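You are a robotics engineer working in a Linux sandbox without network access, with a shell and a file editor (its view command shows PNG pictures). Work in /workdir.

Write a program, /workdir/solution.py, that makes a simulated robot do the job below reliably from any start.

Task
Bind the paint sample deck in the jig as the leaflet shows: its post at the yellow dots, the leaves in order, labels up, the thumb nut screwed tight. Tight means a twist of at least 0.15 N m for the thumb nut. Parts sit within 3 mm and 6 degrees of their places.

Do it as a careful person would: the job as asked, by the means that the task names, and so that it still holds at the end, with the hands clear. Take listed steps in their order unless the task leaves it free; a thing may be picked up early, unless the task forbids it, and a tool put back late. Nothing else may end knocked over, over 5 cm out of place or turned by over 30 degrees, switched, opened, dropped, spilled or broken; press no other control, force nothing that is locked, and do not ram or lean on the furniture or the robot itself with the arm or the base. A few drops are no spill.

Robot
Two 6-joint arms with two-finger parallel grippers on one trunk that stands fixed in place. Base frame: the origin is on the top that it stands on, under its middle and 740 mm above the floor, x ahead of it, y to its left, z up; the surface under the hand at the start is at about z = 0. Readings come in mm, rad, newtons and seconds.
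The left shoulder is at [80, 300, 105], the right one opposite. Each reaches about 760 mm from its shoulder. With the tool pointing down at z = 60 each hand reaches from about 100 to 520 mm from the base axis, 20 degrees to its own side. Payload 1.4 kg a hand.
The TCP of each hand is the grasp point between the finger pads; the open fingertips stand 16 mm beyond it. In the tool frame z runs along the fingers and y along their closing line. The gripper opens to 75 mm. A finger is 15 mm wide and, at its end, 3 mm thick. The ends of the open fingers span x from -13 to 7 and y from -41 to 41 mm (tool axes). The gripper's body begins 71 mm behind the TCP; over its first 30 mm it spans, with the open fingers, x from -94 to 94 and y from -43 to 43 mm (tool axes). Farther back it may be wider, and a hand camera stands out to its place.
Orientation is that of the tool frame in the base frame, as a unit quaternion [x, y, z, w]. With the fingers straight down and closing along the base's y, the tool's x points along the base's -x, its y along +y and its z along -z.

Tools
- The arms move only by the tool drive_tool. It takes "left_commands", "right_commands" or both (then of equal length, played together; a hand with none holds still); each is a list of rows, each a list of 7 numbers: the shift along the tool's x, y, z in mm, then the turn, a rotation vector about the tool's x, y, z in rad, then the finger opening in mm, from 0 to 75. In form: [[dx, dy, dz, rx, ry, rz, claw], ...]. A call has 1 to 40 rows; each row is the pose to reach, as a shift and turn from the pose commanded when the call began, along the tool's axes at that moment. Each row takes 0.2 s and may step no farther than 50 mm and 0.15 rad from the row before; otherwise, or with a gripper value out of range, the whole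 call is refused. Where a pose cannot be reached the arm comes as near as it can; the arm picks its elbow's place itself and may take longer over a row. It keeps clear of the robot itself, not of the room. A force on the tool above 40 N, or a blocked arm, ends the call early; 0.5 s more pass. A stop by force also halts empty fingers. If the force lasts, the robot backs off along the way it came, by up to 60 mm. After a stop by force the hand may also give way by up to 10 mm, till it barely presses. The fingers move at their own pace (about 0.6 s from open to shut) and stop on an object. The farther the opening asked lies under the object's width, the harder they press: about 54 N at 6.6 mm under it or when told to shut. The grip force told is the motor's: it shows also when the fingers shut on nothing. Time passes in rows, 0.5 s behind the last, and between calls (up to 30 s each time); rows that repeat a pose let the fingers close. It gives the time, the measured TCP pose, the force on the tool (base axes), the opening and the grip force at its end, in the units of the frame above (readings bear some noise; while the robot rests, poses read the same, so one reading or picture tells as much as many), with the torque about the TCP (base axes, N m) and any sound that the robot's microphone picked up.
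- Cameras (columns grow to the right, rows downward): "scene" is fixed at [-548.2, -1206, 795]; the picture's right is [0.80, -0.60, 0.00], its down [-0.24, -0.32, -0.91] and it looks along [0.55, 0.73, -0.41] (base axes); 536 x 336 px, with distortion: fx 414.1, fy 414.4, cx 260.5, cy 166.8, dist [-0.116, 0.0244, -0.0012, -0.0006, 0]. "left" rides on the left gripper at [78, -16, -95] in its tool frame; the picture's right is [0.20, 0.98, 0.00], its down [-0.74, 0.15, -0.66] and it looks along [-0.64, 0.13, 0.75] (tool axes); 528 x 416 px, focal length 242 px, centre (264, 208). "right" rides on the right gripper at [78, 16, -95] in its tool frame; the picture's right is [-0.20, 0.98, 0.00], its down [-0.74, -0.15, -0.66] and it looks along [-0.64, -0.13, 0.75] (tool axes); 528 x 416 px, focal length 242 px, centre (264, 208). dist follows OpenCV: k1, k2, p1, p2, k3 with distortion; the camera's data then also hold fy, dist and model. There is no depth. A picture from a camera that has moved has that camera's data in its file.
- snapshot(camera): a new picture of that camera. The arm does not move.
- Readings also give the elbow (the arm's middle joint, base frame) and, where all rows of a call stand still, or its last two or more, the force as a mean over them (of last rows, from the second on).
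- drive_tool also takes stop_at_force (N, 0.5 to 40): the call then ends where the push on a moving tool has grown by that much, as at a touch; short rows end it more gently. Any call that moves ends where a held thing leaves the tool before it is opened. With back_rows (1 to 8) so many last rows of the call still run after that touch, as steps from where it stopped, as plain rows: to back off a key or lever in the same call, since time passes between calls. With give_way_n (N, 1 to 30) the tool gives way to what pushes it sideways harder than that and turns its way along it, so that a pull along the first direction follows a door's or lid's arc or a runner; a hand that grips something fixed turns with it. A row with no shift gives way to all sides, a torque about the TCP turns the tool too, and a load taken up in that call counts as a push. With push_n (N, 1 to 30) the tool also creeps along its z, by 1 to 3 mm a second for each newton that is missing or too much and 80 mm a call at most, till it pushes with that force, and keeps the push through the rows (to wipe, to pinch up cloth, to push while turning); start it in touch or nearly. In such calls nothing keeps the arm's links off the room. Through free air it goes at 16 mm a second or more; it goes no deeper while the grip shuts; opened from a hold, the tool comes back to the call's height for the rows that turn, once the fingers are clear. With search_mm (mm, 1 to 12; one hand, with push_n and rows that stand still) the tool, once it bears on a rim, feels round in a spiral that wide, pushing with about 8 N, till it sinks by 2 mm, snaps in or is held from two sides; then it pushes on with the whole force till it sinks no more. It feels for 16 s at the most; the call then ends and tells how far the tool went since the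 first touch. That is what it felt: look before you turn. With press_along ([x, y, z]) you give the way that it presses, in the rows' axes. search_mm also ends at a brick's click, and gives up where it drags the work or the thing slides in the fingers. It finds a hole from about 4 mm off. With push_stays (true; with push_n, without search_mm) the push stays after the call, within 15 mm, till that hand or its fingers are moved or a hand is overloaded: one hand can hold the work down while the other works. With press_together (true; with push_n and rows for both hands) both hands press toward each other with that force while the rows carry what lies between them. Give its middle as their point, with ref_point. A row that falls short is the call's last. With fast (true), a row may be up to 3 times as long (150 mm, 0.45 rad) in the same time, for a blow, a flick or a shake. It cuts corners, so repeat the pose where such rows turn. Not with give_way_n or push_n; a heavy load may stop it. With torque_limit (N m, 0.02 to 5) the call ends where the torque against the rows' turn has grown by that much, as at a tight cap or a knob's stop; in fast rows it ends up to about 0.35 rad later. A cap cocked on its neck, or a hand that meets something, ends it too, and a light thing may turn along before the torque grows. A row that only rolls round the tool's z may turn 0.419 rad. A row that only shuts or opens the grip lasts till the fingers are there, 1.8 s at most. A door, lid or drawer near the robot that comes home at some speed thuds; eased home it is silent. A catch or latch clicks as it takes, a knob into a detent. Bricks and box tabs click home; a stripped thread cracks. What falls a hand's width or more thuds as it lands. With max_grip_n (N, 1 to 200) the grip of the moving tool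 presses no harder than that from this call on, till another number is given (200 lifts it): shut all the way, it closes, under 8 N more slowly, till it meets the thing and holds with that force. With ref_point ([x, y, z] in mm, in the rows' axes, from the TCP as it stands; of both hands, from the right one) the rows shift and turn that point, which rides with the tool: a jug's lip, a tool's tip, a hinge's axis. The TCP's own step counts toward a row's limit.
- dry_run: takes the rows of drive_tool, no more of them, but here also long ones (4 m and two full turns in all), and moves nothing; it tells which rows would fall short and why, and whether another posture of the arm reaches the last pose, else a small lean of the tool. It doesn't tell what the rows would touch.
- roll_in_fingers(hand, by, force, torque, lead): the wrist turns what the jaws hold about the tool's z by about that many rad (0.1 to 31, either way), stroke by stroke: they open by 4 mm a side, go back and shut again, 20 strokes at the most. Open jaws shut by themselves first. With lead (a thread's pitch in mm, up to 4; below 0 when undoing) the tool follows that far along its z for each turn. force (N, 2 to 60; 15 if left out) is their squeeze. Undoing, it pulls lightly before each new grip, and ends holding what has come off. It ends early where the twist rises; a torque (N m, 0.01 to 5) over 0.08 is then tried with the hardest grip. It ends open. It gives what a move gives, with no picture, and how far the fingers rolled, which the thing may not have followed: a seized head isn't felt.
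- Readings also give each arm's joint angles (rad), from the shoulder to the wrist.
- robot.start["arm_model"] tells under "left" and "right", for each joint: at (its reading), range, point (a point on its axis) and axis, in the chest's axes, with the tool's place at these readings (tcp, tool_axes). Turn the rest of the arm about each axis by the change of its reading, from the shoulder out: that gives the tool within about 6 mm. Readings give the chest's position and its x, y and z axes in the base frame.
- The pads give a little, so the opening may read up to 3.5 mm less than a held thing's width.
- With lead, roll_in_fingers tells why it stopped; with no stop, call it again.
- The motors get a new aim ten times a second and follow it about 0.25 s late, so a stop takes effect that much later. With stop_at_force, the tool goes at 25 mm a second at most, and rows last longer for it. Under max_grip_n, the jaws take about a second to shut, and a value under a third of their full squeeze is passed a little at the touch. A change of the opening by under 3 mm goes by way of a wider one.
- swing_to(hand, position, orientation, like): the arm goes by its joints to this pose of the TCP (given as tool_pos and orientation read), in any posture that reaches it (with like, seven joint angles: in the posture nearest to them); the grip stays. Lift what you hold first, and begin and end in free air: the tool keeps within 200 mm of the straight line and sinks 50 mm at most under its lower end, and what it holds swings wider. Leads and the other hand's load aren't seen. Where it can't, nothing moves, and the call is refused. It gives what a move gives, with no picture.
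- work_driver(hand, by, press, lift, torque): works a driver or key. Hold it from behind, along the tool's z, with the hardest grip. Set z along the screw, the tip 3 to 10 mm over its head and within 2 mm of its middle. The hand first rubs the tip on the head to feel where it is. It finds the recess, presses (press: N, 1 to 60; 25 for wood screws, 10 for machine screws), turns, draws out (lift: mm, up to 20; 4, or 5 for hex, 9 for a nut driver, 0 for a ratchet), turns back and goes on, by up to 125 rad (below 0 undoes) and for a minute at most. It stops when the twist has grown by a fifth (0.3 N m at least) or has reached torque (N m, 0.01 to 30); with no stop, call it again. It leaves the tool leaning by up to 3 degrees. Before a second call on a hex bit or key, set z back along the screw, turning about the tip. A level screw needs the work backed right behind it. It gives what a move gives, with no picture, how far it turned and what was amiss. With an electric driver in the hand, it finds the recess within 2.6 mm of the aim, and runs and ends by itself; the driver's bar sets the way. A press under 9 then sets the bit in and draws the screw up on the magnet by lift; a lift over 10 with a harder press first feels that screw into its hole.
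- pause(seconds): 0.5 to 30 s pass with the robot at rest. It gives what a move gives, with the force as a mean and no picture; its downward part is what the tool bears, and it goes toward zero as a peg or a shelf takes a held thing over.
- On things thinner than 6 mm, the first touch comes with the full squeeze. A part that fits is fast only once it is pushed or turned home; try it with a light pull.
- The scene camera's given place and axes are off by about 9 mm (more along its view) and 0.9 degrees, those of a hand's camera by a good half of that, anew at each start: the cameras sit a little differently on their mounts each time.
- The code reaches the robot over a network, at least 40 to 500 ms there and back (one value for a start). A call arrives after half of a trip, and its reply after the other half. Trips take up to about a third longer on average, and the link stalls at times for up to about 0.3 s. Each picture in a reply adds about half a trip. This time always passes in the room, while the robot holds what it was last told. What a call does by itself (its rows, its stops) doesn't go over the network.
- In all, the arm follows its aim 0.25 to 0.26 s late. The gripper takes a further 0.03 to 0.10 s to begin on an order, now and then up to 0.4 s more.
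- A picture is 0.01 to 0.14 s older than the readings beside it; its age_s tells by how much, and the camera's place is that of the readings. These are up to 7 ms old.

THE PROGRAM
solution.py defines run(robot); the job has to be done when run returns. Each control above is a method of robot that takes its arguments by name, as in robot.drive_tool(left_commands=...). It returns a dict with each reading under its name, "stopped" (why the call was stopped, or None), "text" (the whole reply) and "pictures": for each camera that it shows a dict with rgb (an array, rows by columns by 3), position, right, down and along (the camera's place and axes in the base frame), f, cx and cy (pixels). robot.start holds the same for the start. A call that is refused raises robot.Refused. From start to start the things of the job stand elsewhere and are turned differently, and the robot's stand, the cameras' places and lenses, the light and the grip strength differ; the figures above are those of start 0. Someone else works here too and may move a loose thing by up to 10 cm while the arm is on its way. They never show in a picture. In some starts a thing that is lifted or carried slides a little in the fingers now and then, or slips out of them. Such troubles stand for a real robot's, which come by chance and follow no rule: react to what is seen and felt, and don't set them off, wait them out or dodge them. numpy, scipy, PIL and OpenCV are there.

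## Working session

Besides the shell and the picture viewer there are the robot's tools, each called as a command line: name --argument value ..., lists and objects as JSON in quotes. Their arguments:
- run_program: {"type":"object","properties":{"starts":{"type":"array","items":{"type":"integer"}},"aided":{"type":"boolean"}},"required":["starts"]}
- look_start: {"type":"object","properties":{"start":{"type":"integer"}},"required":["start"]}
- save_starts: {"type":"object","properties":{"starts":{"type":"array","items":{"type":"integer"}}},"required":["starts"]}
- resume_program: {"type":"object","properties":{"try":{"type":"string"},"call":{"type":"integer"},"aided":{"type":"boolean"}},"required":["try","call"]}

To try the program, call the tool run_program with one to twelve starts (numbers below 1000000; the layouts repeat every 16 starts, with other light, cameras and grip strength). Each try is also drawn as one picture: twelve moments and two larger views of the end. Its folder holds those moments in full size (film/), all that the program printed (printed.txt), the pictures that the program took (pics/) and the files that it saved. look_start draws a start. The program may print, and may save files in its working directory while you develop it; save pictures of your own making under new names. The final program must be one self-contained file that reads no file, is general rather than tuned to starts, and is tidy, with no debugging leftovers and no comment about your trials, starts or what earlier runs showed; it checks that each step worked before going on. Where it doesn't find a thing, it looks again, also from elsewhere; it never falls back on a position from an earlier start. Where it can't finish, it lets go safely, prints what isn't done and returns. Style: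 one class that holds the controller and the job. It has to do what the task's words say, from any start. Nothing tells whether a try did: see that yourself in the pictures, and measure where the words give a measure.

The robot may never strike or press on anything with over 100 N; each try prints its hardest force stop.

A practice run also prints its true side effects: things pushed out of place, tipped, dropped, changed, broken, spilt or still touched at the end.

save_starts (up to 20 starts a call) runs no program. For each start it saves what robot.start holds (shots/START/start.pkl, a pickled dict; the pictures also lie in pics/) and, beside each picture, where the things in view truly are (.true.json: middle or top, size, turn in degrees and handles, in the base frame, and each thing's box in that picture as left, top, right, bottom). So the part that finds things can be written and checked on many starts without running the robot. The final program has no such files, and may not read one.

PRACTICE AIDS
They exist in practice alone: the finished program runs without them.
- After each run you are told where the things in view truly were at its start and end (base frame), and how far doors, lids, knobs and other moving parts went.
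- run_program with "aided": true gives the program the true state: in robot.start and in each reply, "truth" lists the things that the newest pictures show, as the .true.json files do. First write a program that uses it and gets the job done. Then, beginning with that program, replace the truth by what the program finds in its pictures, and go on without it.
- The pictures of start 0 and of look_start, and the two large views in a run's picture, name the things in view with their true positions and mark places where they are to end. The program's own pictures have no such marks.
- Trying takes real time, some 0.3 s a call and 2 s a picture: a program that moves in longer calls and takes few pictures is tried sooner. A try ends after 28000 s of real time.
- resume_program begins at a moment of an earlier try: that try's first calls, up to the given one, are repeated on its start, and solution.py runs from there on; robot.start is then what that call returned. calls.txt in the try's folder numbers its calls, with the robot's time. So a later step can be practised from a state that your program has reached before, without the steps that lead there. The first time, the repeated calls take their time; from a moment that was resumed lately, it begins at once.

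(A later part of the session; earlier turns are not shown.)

```bash
cd /workdir && ls && wc -l src/*.py && cat build.py && cat src/74_hand.py
```

```text
base.py
build.py
bundle.py
calls.py
dev.py
ed.py
err1.py
err2.py
fake.py
fing.pkl
fr1.py
fr2.py
fr3.py
g6.py
geo1.py
geo2.py
geo3.py
geo4.py
geo5.py
jig.pkl
jv.pkl
kin.py
lab.py
mkresume.py
mont.py
moved.py
obs.pkl
old
ov.py
ovw.sh
pics
pre.sh
runs
shots
solution.py
sp.py
src
start0
t1.py
t10.py
t11.py
t12.py
t13.py
t14.py
t15.py
t16.py
t17.py
t18.py
t2.py
t20.py
t21.py
t22.py
t23.py
t24.py
t25.py
t26.py
t27.py
t28.py
t29.py
t3.py
t30.py
t31.py
t32.py
t33.py
t34.py
t35.py
t36.py
t4.py
t5.py
t6.py
t7.py
t8.py
t9.py
tab.py
tails
v
zoom.py
  123 src/10_geom.py
  104 src/20_shapes.py
  111 src/30_view.py
   96 src/40_things.py
  275 src/50_arm.py
   83 src/60_see.py
  130 src/62_track.py
   55 src/70_find.py
  144 src/72_plan.py
  289 src/74_hand.py
 1410 total
import sys,glob
"""build.py [tail files]: concatenates src/*.py (and dev tails) to solution.py"""
s=''.join(open(f).read() for f in sorted(glob.glob('/workdir/src/*.py')))
for f in sys.argv[1:]: s+='\n'+open(f).read()
open('/workdir/solution.py','w').write(s); compile(s,'s','exec'); print(len(s.splitlines()),'lines')

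    # ------------------------------------------------------------ handling

    def fingers(self, arm, width, force=SQUEEZE):
        arm.aim = width
        self.take_readings(self.robot.drive_tool(**{arm.name + "_commands": [[0.0] * 6 + [float(width)]] * 3}, max_grip_n=force))

    def in_hand(self, arm):
        """The tool's pose in the frame of the part that it holds."""
        return inverse(self.placed(arm.held)) @ self.tool(arm)

    def pick(self, thing):
        arm, grip, opening = self.plan(thing)
        print("  plan", arm.name, round(heading_of(self.placed(thing) @ grip) / DEG % 360 - 180), round(180 - tilt_of(grip) / DEG), self.placed(thing)[:3, 3], round(tilt_of(self.placed(thing)) / DEG), carry(grip, TIP).round(), opening)  # DEV

        def goal(height=0.0):
            return raised(self.placed(thing) @ grip, height)

        if goal()[1, 3] / arm.point[0, 1] < 0.6:
            self.make_room(arm)
        arm.span = self.span(thing, grip)
        planned, rise = goal(), 24.0 if arm.span < 10 else 14.0
        self.travel(arm, goal(rise + 35), width=arm.span + opening)
        self.loosen(thing, SHIFTED)
        thing.tries += 1
        if not self.confirm(arm, thing) or self.sits(thing):
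            return
        if length(step_of(inverse(planned) @ goal()) / np.repeat((30, 15 * DEG), 3)) > 1 or not self.reaches(arm, goal(), margin=DEG):
            return
        self.slide(arm, goal(rise), 8)
        if not self.confirm(arm, thing):
            return
        self.settle(arm, goal(rise), TIP, 1.5, 3, 2 * DEG, 3)
        self.slide(arm, goal(), 4, touching=True)
        if carry(goal(), TIP)[2] > 2:
            self.settle(arm, goal(), TIP, 2.0, 1.2, 3 * DEG, 2)
        else:
            self.sink(arm, TIP, (self.tool(arm) - goal())[2, 3] + 1.5)
        e = step_of(inverse(goal()) @ self.tool(arm)) / (1, 1, 1, DEG, DEG, DEG)  # DEV
        self.fingers(arm, 0)
        if abs(arm.width - arm.span + 1.5) > 3.5:
            print("  width", arm.width, e)  # DEV
            self.fingers(arm, arm.span + opening)
            self.lose(thing, "didn't come between the fingers")
        arm.held, arm.source = thing, self.tool(arm)
        self.assume(thing, self.placed(thing), SHIFTED * (1, 1, 1, 3, 3, 2), arm)
        self.slide(arm, raised(self.tool(arm), 30), 8)
        fit = self.watch(arm, "lifted")[0]
        print("  grip", e.round(1), arm.width, "in hand", (step_of(inverse(grip) @ self.in_hand(arm)) / (1, 1, 1, DEG, DEG, DEG)).round(1), fit and round(fit.quality, 2))  # DEV

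    def let_go(self, arm, parent=None):
        thing, arm.held = arm.held, None
        self.fingers(arm, arm.span + GAP - 4)
        self.assume(thing, self.placed(thing), SHIFTED * (1, 1, 1.5, 2, 2, 1), parent)
        self.slide(arm, raised(self.tool(arm), 45), 8)

    def lay_down(self, arm, tool):
        print("  stage", tool[:3, 3], heading_of(tool) / DEG)  # DEV
        self.make_room(arm)
        self.travel(arm, raised(tool, 20))
        self.slide(arm, tool, 4, touching=True)
        thing, T = arm.held, self.placed(arm.held)
        self.let_go(arm)
        self.assume(thing, flat(*T[:3, 3], heading_of(T)), LYING / 2)

    def prospect(self, arm, tool):
        """How much of the jig and the post the camera would see past the held part, from this pose of the tool."""
        to_camera = inverse(self.camera(arm))
        held = [(arm.held.shape, to_camera @ self.placed(arm.held))]
        to_camera = to_camera @ self.tool(arm) @ inverse(tool)
        return sum(weight * len(visible_edges(arm.view, thing.shape, to_camera @ self.placed(thing), held))
                   for thing, weight in ((self.jig, 1), (self.post, 10)) if thing.base is not None)

    def expect_post(self, tip):
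        """Takes the post's tip to be near a place, within the play that the jig leaves to the back cover."""
        x, y, _ = np.clip(carry(inverse(self.placed(self.jig)), tip) - (POST_X, 0, 0), -1, 1)
        self.assume(self.post, self.placed(self.jig) @ flat(POST_X + x, y, JIG_BED + THICK + POST_HEIGHT), (0.6, 0.6, 0.2, 0, 0, 0), self.jig)

    def watch(self, arm, tag=""):
        """Learns from one picture where the part that is due, the jig and the post are; gives their fits."""
        self.loosen(self.due, 0.1 * SHIFTED)
        view = self.picture(arm)
        fits = [self.track(view, thing) if thing.base is not None else None for thing in (self.due, self.jig, self.post)]
        if arm.held and not fits[0]:
            fits[0] = self.regain(view, arm.held)
        self.report(tag, fits)  # DEV
        return fits

    def approach(self, arm, goal, top):
        """Brings the held part over the jig, after a look from beside it. Makes sure of both."""
        thing = arm.held
        self.make_room(arm)
        self.travel(arm, max((goal(top + 22, (0, y)) for y in (0, -35, 35, -60, 60)), key=lambda tool: self.prospect(arm, tool)))
        self.loosen(self.jig, SHIFTED * LEVEL)
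        seen, jig, _ = self.watch(arm, "aside")
        if not jig or jig.colour < 0.45:
            self.lose(self.jig, "isn't where it was")
        require(self.can_seat(arm, thing, self.in_hand(arm), DEG), f"the {thing.name} has shifted in the fingers")
        self.slide(arm, goal(top + 10 + 10 * (not seen)), 10)
        if not self.watch(arm, "over")[0] and not seen:
            self.lay_down(arm, self.stage(arm, thing))
            raise RuntimeError(f"the {thing.name} wasn't to be seen in the fingers")

    def put_in(self, arm):
        """Lowers the held part into the jig; the nut is started on its thread."""
        thing = arm.held
        bottom = np.array([0 if thing.round else POST_X, 0, -thing.height])
        entry = JIG_STOP - JIG_BED if thing is self.back else POST_HEIGHT - THICK * (len(self.stack) - 1)
        depth = PILOT if thing is self.nut else min(entry, 8.0)
        first, last = self.sweep(arm, self.in_hand(arm)) if thing is self.nut else (0.0, 0.0)
        bias = np.zeros(3)

        def goal(height, aside=(0, 0)):
            return self.facing(arm, thing, self.seat(thing) @ pose((*aside, height) - bias), self.in_hand(arm), 0.7 * first)

        self.approach(arm, goal, JIG_TOP - JIG_BED if thing is self.back else entry)
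        outward = unit((self.sink_way(arm, TIP) @ self.seat(thing)[:3, :3])[:2])
        aims = [0.3 * outward] + [1.1 * turn(a * DEG * UP)[:2, :2] @ outward for a in (0, 120, 240)]
        if thing is self.back:
            self.settle(arm, goal(JIG_TOP - JIG_BED + 6), carry(inverse(self.in_hand(arm)), (-58, 0, 0)), 1.5, 3, 1.5 * DEG, 4)
            self.slide(arm, goal(entry + 9), 4)
            self.watch(arm, "low")
            aims = [(0, 0), (0.8, 0), (-1.2, 0)]
        # The nut sinks too little to judge by eye alone, so it first feels for the height of the post's tip.
        feeler = -3.5 * outward
        for aim in [feeler] * (thing is self.nut) + aims:
            for _ in range(3):
                point = carry(inverse(self.in_hand(arm)), bottom)
                way = self.sink_way(arm, point)
                self.settle(arm, pose(5 * way) @ goal(entry - 0.5, aim), point, 0.55, 2.0, 1.5 * DEG, 8)
                self.watch(arm, "aim")
                off = self.offset(thing)[0] + bias
                miss = (off - (off[2] - entry + 0.5) * way @ self.seat(thing)[:3, :3])[:2] - aim
                print("        miss", miss.round(1))  # DEV
                if length(miss) < 0.75:
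                    break
            self.sink(arm, point, off[2] - entry + depth + 3)
            if thing is self.back:
                self.slide(arm, goal(-2, (2.2, 0)), 2, touching=True)
            self.loosen(thing, 0.5 * SHIFTED)
            self.loosen(self.jig, 0.2 * SHIFTED * LEVEL)
            self.watch(arm, "sunk")
            off = self.offset(thing) + bias
            if aim is not feeler and (off[:, 2].max() < 2.4 + 0.3 * thing.tries if thing is self.back else off[0, 2] < entry - 0.6 * depth):
                break
            # Where the part came to rest tells how far off its distance from the camera was judged.
            sight = carry(inverse(self.seat(thing)), self.camera(arm)[:3, 3]) - bottom - off[0]
            bias += sight / sight[2] * np.clip(entry - 0.4 - off[0, 2], -2.5, 2.5) * (thing is not self.back)
            print("  FELT" if aim is feeler else "  MISS", bias)  # DEV
            self.sink(arm, point, -depth - 6)
            self.watch(arm, "up")
        else:
            raise RuntimeError(f"the {thing.name} won't go in")
        if thing is self.nut:
            self.wind(arm, self.in_hand(arm), last, entry - depth - bias[2], PRESS, torque_limit=TWIST)
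        elif thing is not self.back:
            self.slide(arm, goal(1), 3, touching=True)
            for aside in ring(0, 0, 0, 1.2, 6)[[0, 3, 1, 4, 2, 5], :2]:  # it may catch on the step in the post
                height = self.offset(thing)[0, 2] + bias[2]
                if height > 7.8: print("  height", round(height, 1))  # DEV
                if height > 7.8:
                    self.slide(arm, goal(height + 3, aside), 3, touching=True)
                    self.slide(arm, goal(1, aside), 3, touching=True)
        self.let_go(arm, self.jig)
        self.loosen(self.jig, 0.5 * SHIFTED * LEVEL)
        if thing is not self.back:
            self.expect_post(self.placed(self.post)[:3, 3])
        if not self.watch(arm, "done")[0]:
            self.lose(thing, "isn't to be seen in the jig")

    def accept(self, thing):
        """Counts a part that sits in its place to the stack."""
        self.assume(thing, self.seat(thing) if thing is not self.back else self.placed(thing), 0.1 * SHIFTED, self.jig)
        self.stack.append(thing)
        if thing is self.back:
            self.expect_post(carry(self.placed(thing), (POST_X, 0, POST_HEIGHT)))
        if not thing.round:
            self.jig.shape = jig_shape(len(self.stack))
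            self.jig.probes = [(colour, 0.7 * weight, points) for colour, weight, points in JIG_PROBES] + [
                (colour, 0.3 * weight, points + (JIG_BED + THICK * len(self.stack)) * UP) for colour, weight, points in thing.probes]

    # ------------------------------------------------------------ the nut

    def lead_of(self, arm):
        dx, dy = self.seat(self.nut)[:2, 3] - arm.point[0, :2]
        return wrap(heading_of(self.tool(arm)) - np.pi - np.arctan2(dy, dx))

    def wind(self, arm, grip, last, height, press=0.0, **options):
        """Swings the tool round the post to a lead, as for a nut at a height over its seat. Gives the twist on the wrist.

        Joints that hardly move get no lead for their friction, and the command lies lower by press, so that the deck stays down.
        """
        first, place, postures = self.lead_of(arm), raised(self.seat(self.nut), height), [arm.q]
        for lead in np.linspace(first, last, int(abs(last - first) / (8 * DEG)) + 2)[1:]:
            postures.append(self.posture(arm, self.facing(arm, self.nut, place, grip, lead), postures[-1], MARGIN / 3))
        band = arm.band * self.loads(arm, arm.q)
        lags = band.mean(0) + 0.4 * (band[1] - band[0]) * np.tanh(np.diff(postures, axis=0) / (0.5 * DEG))
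        lags[:, 1] -= press / self.point_rates(arm, TIP)[2, 1]
        reply = self.send(arm, list(np.clip(postures[1:] + lags, arm.low + 1e-3, arm.high - 1e-3)), **options)
        return reply[arm.name + "_wrist_torque"] @ forward(arm, arm.q)[0][:3, 2]

    def tighten(self):
        """Turns the nut down stroke by stroke, until it lies on the washer and withstands the twist."""
        nut, opening = self.nut, self.nut.width + GAP - 4
        grips = [pointing_down(0, 0, -10, 0, pitch * DEG) @ pose(-TIP * UP) for pitch in (0, 3, 6, 10, 15, 20, 25, 30)]
        (first, last), arm, grip = max(((self.sweep(arm, grip), arm, grip) for grip in grips for arm in self.arms),
                                       key=lambda option: option[0][0] - option[0][1] + tilt_of(option[2]))
        print("  tighten", arm.name, first / DEG, last / DEG, round(180 - tilt_of(grip) / DEG))  # DEV
        require(first - last > 30 * DEG, "the thumb nut can't be turned where it is")

        def goal(height):
            return self.facing(arm, nut, raised(self.seat(nut), height), grip, first)

        self.make_room(arm)
        self.travel(arm, goal(28), width=opening)
        self.loosen(self.jig, SHIFTED * LEVEL)
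        if not self.watch(arm, "above")[1]:
            self.lose(self.jig, "isn't where it was")
        self.slide(arm, goal(max(self.offset(nut)[0, 2], 0.0)), 4)
        idle = []
        for _ in range(int(9 * 2 * np.pi / (first - last))):
            self.loosen(nut, 0.5 * SHIFTED)
            if not self.watch(arm, "stroke")[0] or not self.sits(nut):
                self.lose(nut, "isn't on the post")
            height = max(self.offset(nut)[0, 2], 0.0)
            self.settle(arm, goal(height), TIP * UP, 1.2, 2.0, 2 * DEG, 3)
            self.fingers(arm, 0, FIRM if height < 3.5 else SQUEEZE)
            require(abs(arm.width - nut.width + 2) < 3.5, "the thumb nut didn't come between the fingers")
            twist = -self.wind(arm, grip, first - 10 * DEG, height, PRESS) - max(idle, default=0.15) if height < 3.5 else 0.0
            print("      width", arm.width, "twist", round(twist, 2), "idle", np.round(idle[-1:], 2))  # DEV
            if twist < 0.8 * TWIST:
                self.wind(arm, grip, last, height, PRESS, torque_limit=float(np.clip(TWIST - twist, 0.15, TWIST)))
            self.fingers(arm, opening)
            if twist >= 0.8 * TWIST:
                self.slide(arm, raised(self.tool(arm), 45), 8)
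                self.watch(arm, "tight")  # DEV
                return self.accept(nut)
            idle.append(abs(self.wind(arm, grip, first, height)))
        raise RuntimeError("the thumb nut doesn't get tight")

    # ------------------------------------------------------------ the job

    def advance(self, thing):
        """Takes the next step toward having a part in its place."""
        self.find(self.jig)
        arm = next((arm for arm in self.arms if arm.held), None)
        if arm and self.can_seat(arm, thing, self.in_hand(arm), 2 * DEG):
            self.put_in(arm)
        elif arm:
            self.lay_down(arm, self.stage(arm, thing))
        elif thing.base is None:
            self.find(thing)
        elif not self.sits(thing):
            self.pick(thing)
        elif thing is self.nut:
            self.tighten()
        else:
            self.accept(thing)

    def add(self, thing):
        """Brings a part into its place, starting anew from how things are after each trouble."""
        self.due = thing
        for _ in range(STEPS):
            try:
                self.advance(thing)
            except (RuntimeError, self.robot.Refused) as trouble:
                print(f"Trouble: {trouble}.")
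                print("   at", self.robot.n)  # DEV
            if thing in self.stack:
                return True
        return False

    def bind(self):
        for arm in self.arms:
            self.picture(arm, self.robot.start)
        if all(self.add(part) for part in self.parts):
            print("The deck is bound and the thumb nut is tight.")
        else:
            print("Not done:", ", ".join(part.name for part in self.parts if part not in self.stack))
        for arm in self.arms:
            with contextlib.suppress(RuntimeError, self.robot.Refused):
                if arm.held:
                    self.lay_down(arm, arm.source)
            with contextlib.suppress(RuntimeError, self.robot.Refused):
                self.park(arm)


def run(robot):
    DeckBinder(robot).bind()
```

```bash
cd /workdir && cat src/10_geom.py src/20_shapes.py src/30_view.py src/40_things.py
```

```text
"""Binds the paint sample deck: back cover, seven leaves, front cover, washer and thumb nut.

Lengths are in mm, angles in rad, poses are 4 x 4 matrices. The hand cameras fit edge models of the
parts to their pictures; one Kalman filter holds the parts' poses and the errors of arms and cameras.
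"""
import contextlib
import functools
import itertools
from types import SimpleNamespace

import cv2
import numpy as np
from scipy.spatial import ConvexHull
from scipy.spatial.transform import Rotation

DEG = np.pi / 180
UP = np.array([0.0, 0.0, 1.0])
ORIGIN = np.zeros(3)


# ---------------------------------------------------------------- poses

def turn(vector):
    return cv2.Rodrigues(np.array(vector, float))[0]


def turn_of(matrix):
    return Rotation.from_matrix(matrix).as_rotvec()


def pose(place=ORIGIN, axes=None):
    T = np.eye(4)
    T[:3, 3] = place
    if axes is not None:
        T[:3, :3] = axes
    return T


def flat(x, y, z, heading=0.0):
    return pose((x, y, z), turn((0, 0, heading)))


def pointing_down(x, y, z, heading=0.0, pitch=0.0):
    """A tool pose whose camera looks along the heading, the fingers leaning forward by the pitch."""
    return flat(x, y, z, heading) @ pose(axes=turn((0, np.pi - pitch, 0)))


def inverse(T):
    return pose(-T[:3, :3].T @ T[:3, 3], T[:3, :3].T)


def carry(T, points):
    return np.asarray(points, float) @ T[:3, :3].T + T[:3, 3]


def nudge(step):
    return pose(step[:3], turn(step[3:]))


def step_of(T):
    return np.concatenate([T[:3, 3], turn_of(T[:3, :3])])


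def raised(T, height):
    return pose(height * UP) @ T


def heading_of(T):
    return np.arctan2(T[1, 0], T[0, 0])


def tilt_of(T):
    return np.arccos(np.clip(T[2, 2], -1, 1))


def wrap(angle):
    return (angle + np.pi) % (2 * np.pi) - np.pi


def length(v):
    return np.linalg.norm(v, axis=-1)


def unit(v):
    return v / np.maximum(length(v)[..., None], 1e-9)


# ---------------------------------------------------------------- arm kinematics

def forward(arm, q):
    """The tool's pose at these joint angles, and its Jacobian (base axes, about the TCP)."""
    R, shift = np.eye(3), ORIGIN
    axes, points = np.empty((6, 3)), np.empty((6, 3))
    for j in range(6):
        axes[j], points[j] = R @ arm.axis[j], R @ arm.point[j] + shift
        R = R @ turn(arm.axis[j] * (q[j] - arm.rest[j]))
        shift = points[j] - R @ arm.point[j]
    T = pose(shift, R) @ arm.home
    return T, np.vstack([np.cross(axes, T[:3, 3] - points).T, axes.T])


def solve(arm, goal, q=None, margin=0.0):
    """Joint angles for a tool pose, kept a margin off their limits; out of reach, the place counts most."""
    if q is None:
        dx, dy = goal[:2, 3] - arm.point[0, :2]
        bearing = np.arctan2(dy, dx)
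        q = arm.rest.copy()
        q[0] = bearing * arm.axis[0, 2]
        q[5] = wrap(heading_of(goal) + np.pi - bearing) * arm.axis[5, 2]
    weight = np.array([1, 1, 1, 50, 50, 50])
    low, high = arm.low + margin * np.array([1, 1, 3, 1, 1, 1]), arm.high - margin
    q = np.clip(q, low, high)
    for _ in range(30):
        T, J = forward(arm, q)
        miss = weight * np.concatenate([goal[:3, 3] - T[:3, 3], turn_of(goal[:3, :3] @ T[:3, :3].T)])
        J = J * weight[:, None]
        step = np.linalg.solve(J.T @ J + 9 * np.eye(6), J.T @ miss)
        J = J * ~(((q <= low) & (step < 0)) | ((q >= high) & (step > 0)))
        step = np.linalg.solve(J.T @ J + 9 * np.eye(6), J.T @ miss)
        q = np.clip(q + step * min(1.0, 0.5 / max(np.abs(step).max(), 1e-9)), low, high)
        if np.abs(step).max() < 5e-5:
            break
    return q

# ---------------------------------------------------------------- edge models

def box(x, y, z):
    return np.array(list(itertools.product(x, y, z)), float)


def rounded_box(x, y, bottom, top, cut):
    return np.concatenate([box((-x + a, x - a), (-y + b, y - b), (bottom + c, top - c)) for a, b, c in cut * (1 - np.eye(3))])


def ring(x, y, z, radius, n=24):
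    a = np.arange(n) * 2 * np.pi / n
    return np.c_[x + radius * np.cos(a), y + radius * np.sin(a), np.full(n, float(z))]


def oblong(x0, x1, y, z=0.0):
    return np.array([(x0, y, z), (x1, y, z), (x1, -y, z), (x0, -y, z)], float)


def make_shape(solids, marks=(), spacing=3.0):
    """Convex solids and outlines on their top, both as (tag, corners), kept as points along their edges."""
    edges, hulls = [], []
    for tag, corners in solids:
        hull = ConvexHull(corners)
        hulls.append((np.unique(hull.equations.round(6), axis=0), hull.points))
        for i, k in itertools.product(range(len(hull.neighbors)), range(3)):
            j = hull.neighbors[i, k]
            a, b = hull.equations[i, :3], hull.equations[j, :3]
            if tag and i < j and a @ b < 0.9999:
                edges.append((tag, *hull.points[np.delete(hull.simplices[i], k)], a, b, a @ b > 0.94 or tag == "rounded"))
    for tag, outline in marks:
        edges += [(tag, p, q, UP, UP, False) for p, q in zip(outline, np.roll(outline, -1, 0))]
    rows = []
    for tag, p, q, a, b, smooth in edges:
        n = max(1, int(length(q - p) / spacing))
        rows += [(tag, p + (q - p) * (i + 0.5) / n, unit(q - p), a, b, smooth) for i in range(n)]
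    names = ("tag", "point", "along", "face_a", "face_b", "smooth")
    return SimpleNamespace(solids=hulls, **dict(zip(names, map(np.array, zip(*rows)))))


def hidden_by(shape, points, eye):
    """Which points lie behind one of the shape's solids, seen from the eye (all in the shape's frame)."""
    hidden = np.zeros(len(points), bool)
    for planes, _ in shape.solids:
        rate = (eye - points) @ planes[:, :3].T
        rate = np.where(np.abs(rate) < 1e-9, 1e-9, rate)
        t = -(points @ planes[:, :3].T + planes[:, 3] + 0.05) / rate
        hidden |= np.where(rate < 0, t, 0).max(1).clip(0) < np.where(rate > 0, t, 1).min(1).clip(None, 1)
    return hidden


def distance_to(shape, points):
    """About how far each point lies outside the shape."""
    return np.min([(points @ planes[:, :3].T + planes[:, 3]).max(1) for planes, _ in shape.solids], axis=0)


@functools.lru_cache(16)
def hand_shape(width):
    """The fingers at an opening and the gripper's body, in the tool's frame."""
    solids = [("", box((-70, 8), (-70, 70), (-85, -58)))]
    for side in (1, -1):
        def level(z, far, inner, outer):
            return [(x, side * (width / 2 + y), z) for x, y in ((6.8, inner), (far, inner), (6.8, outer), (far, inner + 1.5))]
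        knee = level(-10.2, -28.6, 1.1, 7.4)
        solids += [("finger", np.array(level(16, -3.5, -0.1, 2.8) + [(-15.5, side * (width / 2 + 0.4), 5.2)] + knee)),
                   ("finger", np.array(knee + level(-48, -61, 3.0, 22.8))),
                   ("", np.array(level(-48, -61, 3.0, 22.8) + level(-58, -69, 3.3, 27)))]
    return make_shape(solids)


def hand_points(width):
    """Points on the fingers and under the gripper's body, in the tool's frame."""
    return np.r_[hand_shape(width).point, box(np.linspace(-94, 94, 20), np.linspace(-43, 43, 9), (-71,)),
                 box(np.linspace(-70, 8, 7), (-70, -55, 55, 70), (-58,))]


# A part's frame lies in the middle of its top face, the post's in its tip, the jig's under its middle; x points to the post.
POST_X, POST_HEIGHT, THICK = 57.0, 36.0, 3.0
JIG_BASE, JIG_BED, JIG_STOP, JIG_TOP = 10.1, 26.7, 29.4, 60.8
PLATE = ("rim", box((-75, 75), (-23, 23), (-THICK, 0)))
HOLE = ("hole", ring(POST_X, 0, 0, 3.4, 16))
LEAF = make_shape([PLATE], [HOLE, ("label", oblong(-67.2, -42.8, 20.2))])
FRONT_COVER = make_shape([PLATE], [HOLE, ("label", oblong(-66.7, -43.3, 19.8))])
SHAFT = [np.r_[ring(0, 0, -POST_HEIGHT, 2.5), ring(0, 0, -14, 2.5)], np.r_[ring(0, 0, -14, 3), ring(0, 0, -1.3, 3), ring(0, 0, -0.3, 2)]]
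POST = make_shape([("rounded", corners) for corners in SHAFT], spacing=1.2)
BACK_COVER = make_shape([PLATE] + [("rounded", corners + (POST_X, 0, POST_HEIGHT)) for corners in SHAFT])
WASHER = make_shape([("rim", np.r_[ring(0, 0, 0, 10.8, 32), ring(0, 0, -THICK, 10.8, 32)])], [("hole", ring(0, 0, 0, 3.35, 16))])
NUT = make_shape([("rim", np.r_[ring(0, 0, 0, 12.85, 32), ring(0, 0, -10, 12.85, 32)]),
                  ("", np.r_[ring(0, 0, -10, 6), ring(0, 0, -13, 6)])], [("hole", ring(0, 0, 0, 3.0, 16))])


def jig_shape(plates=0):
    """The jig, with as many plates in it as hide some of its edges."""
    solids = [("rounded", rounded_box(95.2, 45, 1.8, JIG_BASE, 1.55)), ("rounded", rounded_box(70.4, 17.9, 5, JIG_BED, 0.85))]
    if plates:
        solids.append(("", box((-75.5, 75.5), (-23.5, 23.5), (JIG_BED - 1, JIG_BED + plates * THICK - 0.5))))
    for side in (1, -1):
        solids.append(("stop", box((side * 76.1, side * 85.2), (-11.8, 11.8), (JIG_BASE, JIG_STOP))))
        for ends, top in (((51.4, 65.1), 34.6), ((-51.5, -65.3), JIG_TOP)):
            profile = ((24, JIG_BASE), (24, top - 5.3), (27.1, top), (33, top), (33, JIG_BASE))
            solids.append(("guide", np.array([(x, side * y, z) for x in ends for y, z in profile])))
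    return make_shape(solids, [("dot", ring(82.3, side * 30.2, JIG_BASE + 0.1, 8.2, 16)) for side in (1, -1)])


# ---------------------------------------------------------------- pictures (poses in the camera's frame)

GAMMA = 1.4


def make_view(picture):
    rgb = np.asarray(picture["rgb"], np.float32)[..., :3]
    return SimpleNamespace(rgb=rgb, f=picture["f"], centre=np.array([picture["cx"], picture["cy"]]) - 0.5,
                           size=np.array(rgb.shape[1::-1]), tone=cv2.GaussianBlur((rgb + 4) ** GAMMA, (0, 0), 0.6),
                           blocked=np.zeros(rgb.shape[:2], np.uint8), colours={})


def masked(view, blocked):
    return SimpleNamespace(**{**vars(view), "blocked": blocked, "colours": {}})


def project(view, points):
    return view.f * points[..., :2] / np.maximum(points[..., 2:], 1.0) + view.centre


def in_sight(view, pixels):
    u, v = np.clip(pixels.round(), 0, view.size - 1).astype(int).T
    return ((pixels >= 2) & (pixels < view.size - 3)).all(-1) & (view.blocked[v, u] == 0)


def silhouette(view, shape, T, grow=0):
    """The pixels that a shape covers, grown or shrunk by some."""
    mask = np.zeros_like(view.blocked)
    for _, corners in shape.solids:
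        points = carry(T, corners)
        if points[:, 2].min() > 5:
            cv2.fillConvexPoly(mask, cv2.convexHull((project(view, points) * 16).astype(np.int32)), 1, shift=4)
    disc = cv2.getStructuringElement(cv2.MORPH_ELLIPSE, (2 * abs(grow) + 1,) * 2)
    return (cv2.dilate if grow > 0 else cv2.erode)(mask, disc)


def sample(image, pixels):
    grid = pixels.reshape(-1, pixels.shape[-2], 2).astype(np.float32)
    values = cv2.remap(image, grid, None, cv2.INTER_LINEAR, borderMode=cv2.BORDER_CONSTANT)
    return values.reshape(pixels.shape[:-1] + image.shape[2:])


def visible_edges(view, shape, T, others=()):
    """Indices of the shape's edge points that the camera should see, past other (shape, pose) pairs."""
    eye = inverse(T)[:3, 3]
    to_eye = unit(eye - shape.point)
    a, b = (to_eye * shape.face_a).sum(1), (to_eye * shape.face_b).sum(1)
    points = carry(T, shape.point)
    seen = np.where(shape.smooth, a * b < 0, np.maximum(a, b) > 0.02) & (points[:, 2] > 20)
    seen &= np.abs((to_eye * shape.along).sum(1)) < 0.97
    index = np.flatnonzero(seen & in_sight(view, project(view, points)))
    for other, place in ((shape, T), *others):
        back = inverse(place)
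        index = index[~hidden_by(other, carry(back, points[index]), back[:3, 3])]
    return index


def finger_edges(view, shape, T):
    """The edge points on the outline of the fingers."""
    index = visible_edges(view, shape, T)
    index = index[shape.point[index, 2] > -42]
    u, v = project(view, carry(T, shape.point[index])).round().astype(int).T
    return index[silhouette(view, shape, T, -2)[v, u] == 0]


def match_edges(view, shape, T, index, reach):
    """For each edge point the picture's edge across it, within reach: its pixel, normal and strength."""
    points = carry(T, shape.point[index])
    pixels = project(view, points)
    along = unit(project(view, points + 0.1 * shape.along[index] @ T[:3, :3].T) - pixels)
    normal = along[:, ::-1] * (1, -1)
    offsets = np.arange(-reach - 1.5, reach + 1.6, 0.5)
    line = pixels[:, None] + offsets[:, None] * normal[:, None]
    profile = sum(sample(view.tone, np.clip(line + k * along[:, None], 0, view.size - 1)) for k in (-1.2, 0, 1.2)) / 3
    change = (profile[:, 4:] - profile[:, :-4]) * profile.mean(1, keepdims=True) ** (0.5 / GAMMA - 1) / (2 * GAMMA)
    grey = change.mean(2, keepdims=True)
    strength = np.sqrt(grey[..., 0] ** 2 + 2.0 * ((change - grey) ** 2).sum(2))
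    left, mid, right = strength[:, :-2], strength[:, 1:-1], strength[:, 2:]
    offsets = offsets[3:-3]
    score = np.sqrt(mid) * np.exp(-0.5 * (offsets / (0.7 * reach)) ** 2) * ((mid >= left) & (mid > right))
    rows, best = np.arange(len(index)), score.argmax(1)
    left, mid, right = left[rows, best], mid[rows, best], right[rows, best]
    shift = offsets[best] + 0.25 * (right - left) / np.maximum(2 * mid - left - right, 1e-6)
    found = score[rows, best] > 0
    return pixels + np.where(found, shift, 0)[:, None] * normal, normal, np.where(found, mid, 0)


def fit_edges(view, shape, start, spread, reach, select):
    """The shape's pose near a start of known covariance, from the edge points that select(pose) names.

    Gives the pose, the curvature and slope of the picture's cost there, and which points were confirmed.
    """
    T, prior = start, np.linalg.inv(spread)
    for reach in np.maximum(reach * 0.75 ** np.arange(int(np.log(reach / 2) / 0.29) + 3), 2.0):
        index = select(T)
        if len(index) < 10:
            return None
        found, normal, strength = match_edges(view, shape, T, index, reach)
        for _ in range(2):
            points = carry(T, shape.point[index])
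            miss = ((project(view, points) - found) * normal).sum(1)
            rate = np.c_[normal, -(normal * points[:, :2]).sum(1) / points[:, 2]] * (view.f / points[:, 2:]) @ T[:3, :3]
            J = np.c_[rate, np.cross(shape.point[index], rate)]
            weight = (np.minimum(strength, 1) / (1 + (miss / (0.25 * reach)) ** 2) / (0.35 * reach)) ** 2
            curvature, slope = J.T @ (J * weight[:, None]), J.T @ (weight * miss)
            step = -np.linalg.solve(curvature + prior, slope + prior @ step_of(inverse(start) @ T))
            T = T @ nudge(step)
    good = (np.abs(miss) < 0.8) & (strength > 0.45)
    return SimpleNamespace(pose=T, curvature=curvature, slope=slope + curvature @ step, index=index, good=good, quality=good.mean())


# ---------------------------------------------------------------- colours

# Ranges of hue (degrees), saturation and brightness (1 is that of the picture's lighter parts).
# Brass is told from wood as being yellower or else deeper in colour, and it may glare.
COLOURS = {
    "purple": ((255, 295), (0.25, 2), (0.15, 9)), "blue": ((220, 240), (0.3, 2), (0.15, 9)),
    "teal": ((160, 192), (0.35, 2), (0.15, 9)), "green": ((98, 142), (0.28, 2), (0.15, 9)),
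    "yellow": ((43, 66), (0.4, 2), (0.5, 9)), "orange": ((14, 31), (0.58, 2), (0.3, 9)),
    "red": ((-12, 12), (0.42, 2), (0.2, 9)), "jig blue": ((204, 221), (0.16, 0.66), (0.1, 9)),
    "brass": ((41.5, 76), (0.3, 2), (0.12, 9)),
    "dark": (None, (-1, 0.25), (-1, 0.62)), "white": (None, (-1, 0.24), (0.85, 9)), "any": (None, (-1, 2), (-1, 99))}
LEAF_ORDER = ("purple", "blue", "teal", "green", "yellow", "orange", "red")


def likeness(view, colour):
    """For each pixel, 1 where it has the colour, -1 where not and 0 where the hand is in the way."""
    if not view.colours:
        hue, saturation, brightness = cv2.split(cv2.cvtColor(cv2.GaussianBlur(view.rgb, (0, 0), 0.7), cv2.COLOR_RGB2HSV))
        view.colours["all"] = hue, saturation, brightness / np.percentile(brightness[view.blocked == 0], 75)
    if colour not in view.colours:
        hue, saturation, brightness = view.colours["all"]
        hues, saturations, brightnesses = COLOURS[colour]
        inside = np.minimum(np.minimum(saturation - saturations[0], saturations[1] - saturation) / 0.06,
                            np.minimum(brightness - brightnesses[0], brightnesses[1] - brightness) / 0.08)
        if hues:
            off = hue - np.mean(hues) + (colour == "brass") * 30 * (saturation - 0.55)
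            inside = np.minimum(inside, (np.ptp(hues) / 2 - np.abs((off + 180) % 360 - 180)) / 2.5)
        if colour == "brass":
            inside = np.maximum(inside, (view.rgb[..., 1] - 244) / 8)
        view.colours[colour] = (inside.clip(-1, 1) * (view.blocked == 0)).astype(np.float32)
    return view.colours[colour]


def colour_score(view, probes, poses):
    """For each pose, how well the picture has the probes' colours (up to 1), and how much of them it shows."""
    score = shown = 0.0
    for colour, weight, points in probes:
        pixels = project(view, points @ poses[:, :3, :3].transpose(0, 2, 1) + poses[:, None, :3, 3])
        score = score + weight * sample(likeness(view, colour), pixels).mean(1)
        shown = shown + abs(weight) * sample((view.blocked == 0).astype(np.float32), pixels).mean(1)
    return score, shown


def scatter(T, spread, n, random):
    """Random poses round a pose."""
    steps = random.multivariate_normal(np.zeros(6), spread, n, method="cholesky")
    poses = np.tile(np.eye(4), (n, 1, 1))
    poses[:, :3, :3], poses[:, :3, 3] = Rotation.from_rotvec(steps[:, 3:]).as_matrix(), steps[:, :3]
    return T @ poses, steps


def colour_fit(view, probes, start, spread, random):
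    """The pose near a start at which the colours fit best, by ever narrower random tries."""
    T, prior = start, np.linalg.inv(spread)
    for scale in (1.3, 0.8, 0.5, 0.3, 0.2, 0.1):
        poses, steps = scatter(T, spread * scale ** 2, 250, random)
        off = steps + step_of(inverse(start) @ T)
        score = colour_score(view, probes, poses)[0] - 0.004 * ((off @ prior) * off).sum(1)
        T = T @ nudge(steps[np.argsort(-score)[:8]].mean(0))
    return T


def grid(x, y, z=0.0):
    return box(np.linspace(*x), y, (z,))


def border(x, y, z=0.0):
    return np.r_[grid((-x + 6, x - 6, 10), (-y, y), z), box((-x, x), np.linspace(-y + 6, y - 6, 5), (z,))]


# Probes: a colour, the weight for (or against) it, and the points at which it should show. The main colour is first,
# and last is the mark that tells which way round a thing lies.
def leaf_probes(colour):
    return [(colour, 0.45, np.r_[grid((-39, 72, 8), (-20.5, 0, 20.5)), box((-72,), (-18, 0, 18), (0,))]),
            (colour, -0.35, border(78, 26, -1.5)), (colour, -0.1, grid((-64, -46, 2), (-16, -6, 6, 16))),
            ("white", 0.1, grid((-64, -46, 2), (-16, -6, 6, 16)))]


FRONT_PROBES = [*[(colour, 0.08, box((10 * i - 30,), (-14, -5, 5, 14), (0,))) for i, colour in enumerate(LEAF_ORDER)],
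                ("white", 0.3, np.r_[grid((39, 72, 4), (-20, -9, 9, 20)), grid((-38, 30, 5), (-20, 20))]),
                ("white", -0.14, grid((-64, -46, 2), (-16, 0, 16)))]
BACK_PROBES = [("dark", 0.45, grid((-72, 72, 9), (-20.5, -8, 8, 20.5))), ("dark", -0.4, border(78, 26.5, -1.5)),
               ("brass", 0.15, box((POST_X,), (0,), (8, 14, 20, 26, 31)))]
WASHER_PROBES = [("dark", 0.55, np.r_[ring(0, 0, 0, 6, 8), ring(0, 0, 0, 9.5, 12)]), ("dark", -0.45, ring(0, 0, -1.5, 14.5, 16))]
NUT_PROBES = [("brass", 0.55, np.r_[ring(0, 0, 0, 6.5, 8), ring(0, 0, 0, 11, 12), ring(0, 0, -9, 11, 12)]),
              ("brass", -0.45, ring(0, 0, -5, 20, 16))]
POST_PROBES = [("any", 1.0, box((0,), (0,), (0, -3, -6, -9)))]
JIG_PROBES = [("jig blue", 0.45, np.r_[grid((-91, 68, 9), (-41, -30, 30, 41), JIG_BASE), box((-91, 91), (-15, 0, 15), (JIG_BASE,))]),
              ("jig blue", -0.35, border(100, 50, 4)), ("yellow", 0.2, box((80, 86), (-33, -28, 28, 33), (JIG_BASE,)))]

# The jig, the post as it stands in the jig, then the parts in the order in which the leaflet stacks them.
THINGS = [("jig", jig_shape(), JIG_PROBES), ("post", POST, POST_PROBES), ("back cover", BACK_COVER, BACK_PROBES),
          *[(colour + " leaf", LEAF, leaf_probes(colour)) for colour in LEAF_ORDER],
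          ("front cover", FRONT_COVER, FRONT_PROBES), ("washer", WASHER, WASHER_PROBES), ("thumb nut", NUT, NUT_PROBES)]
```

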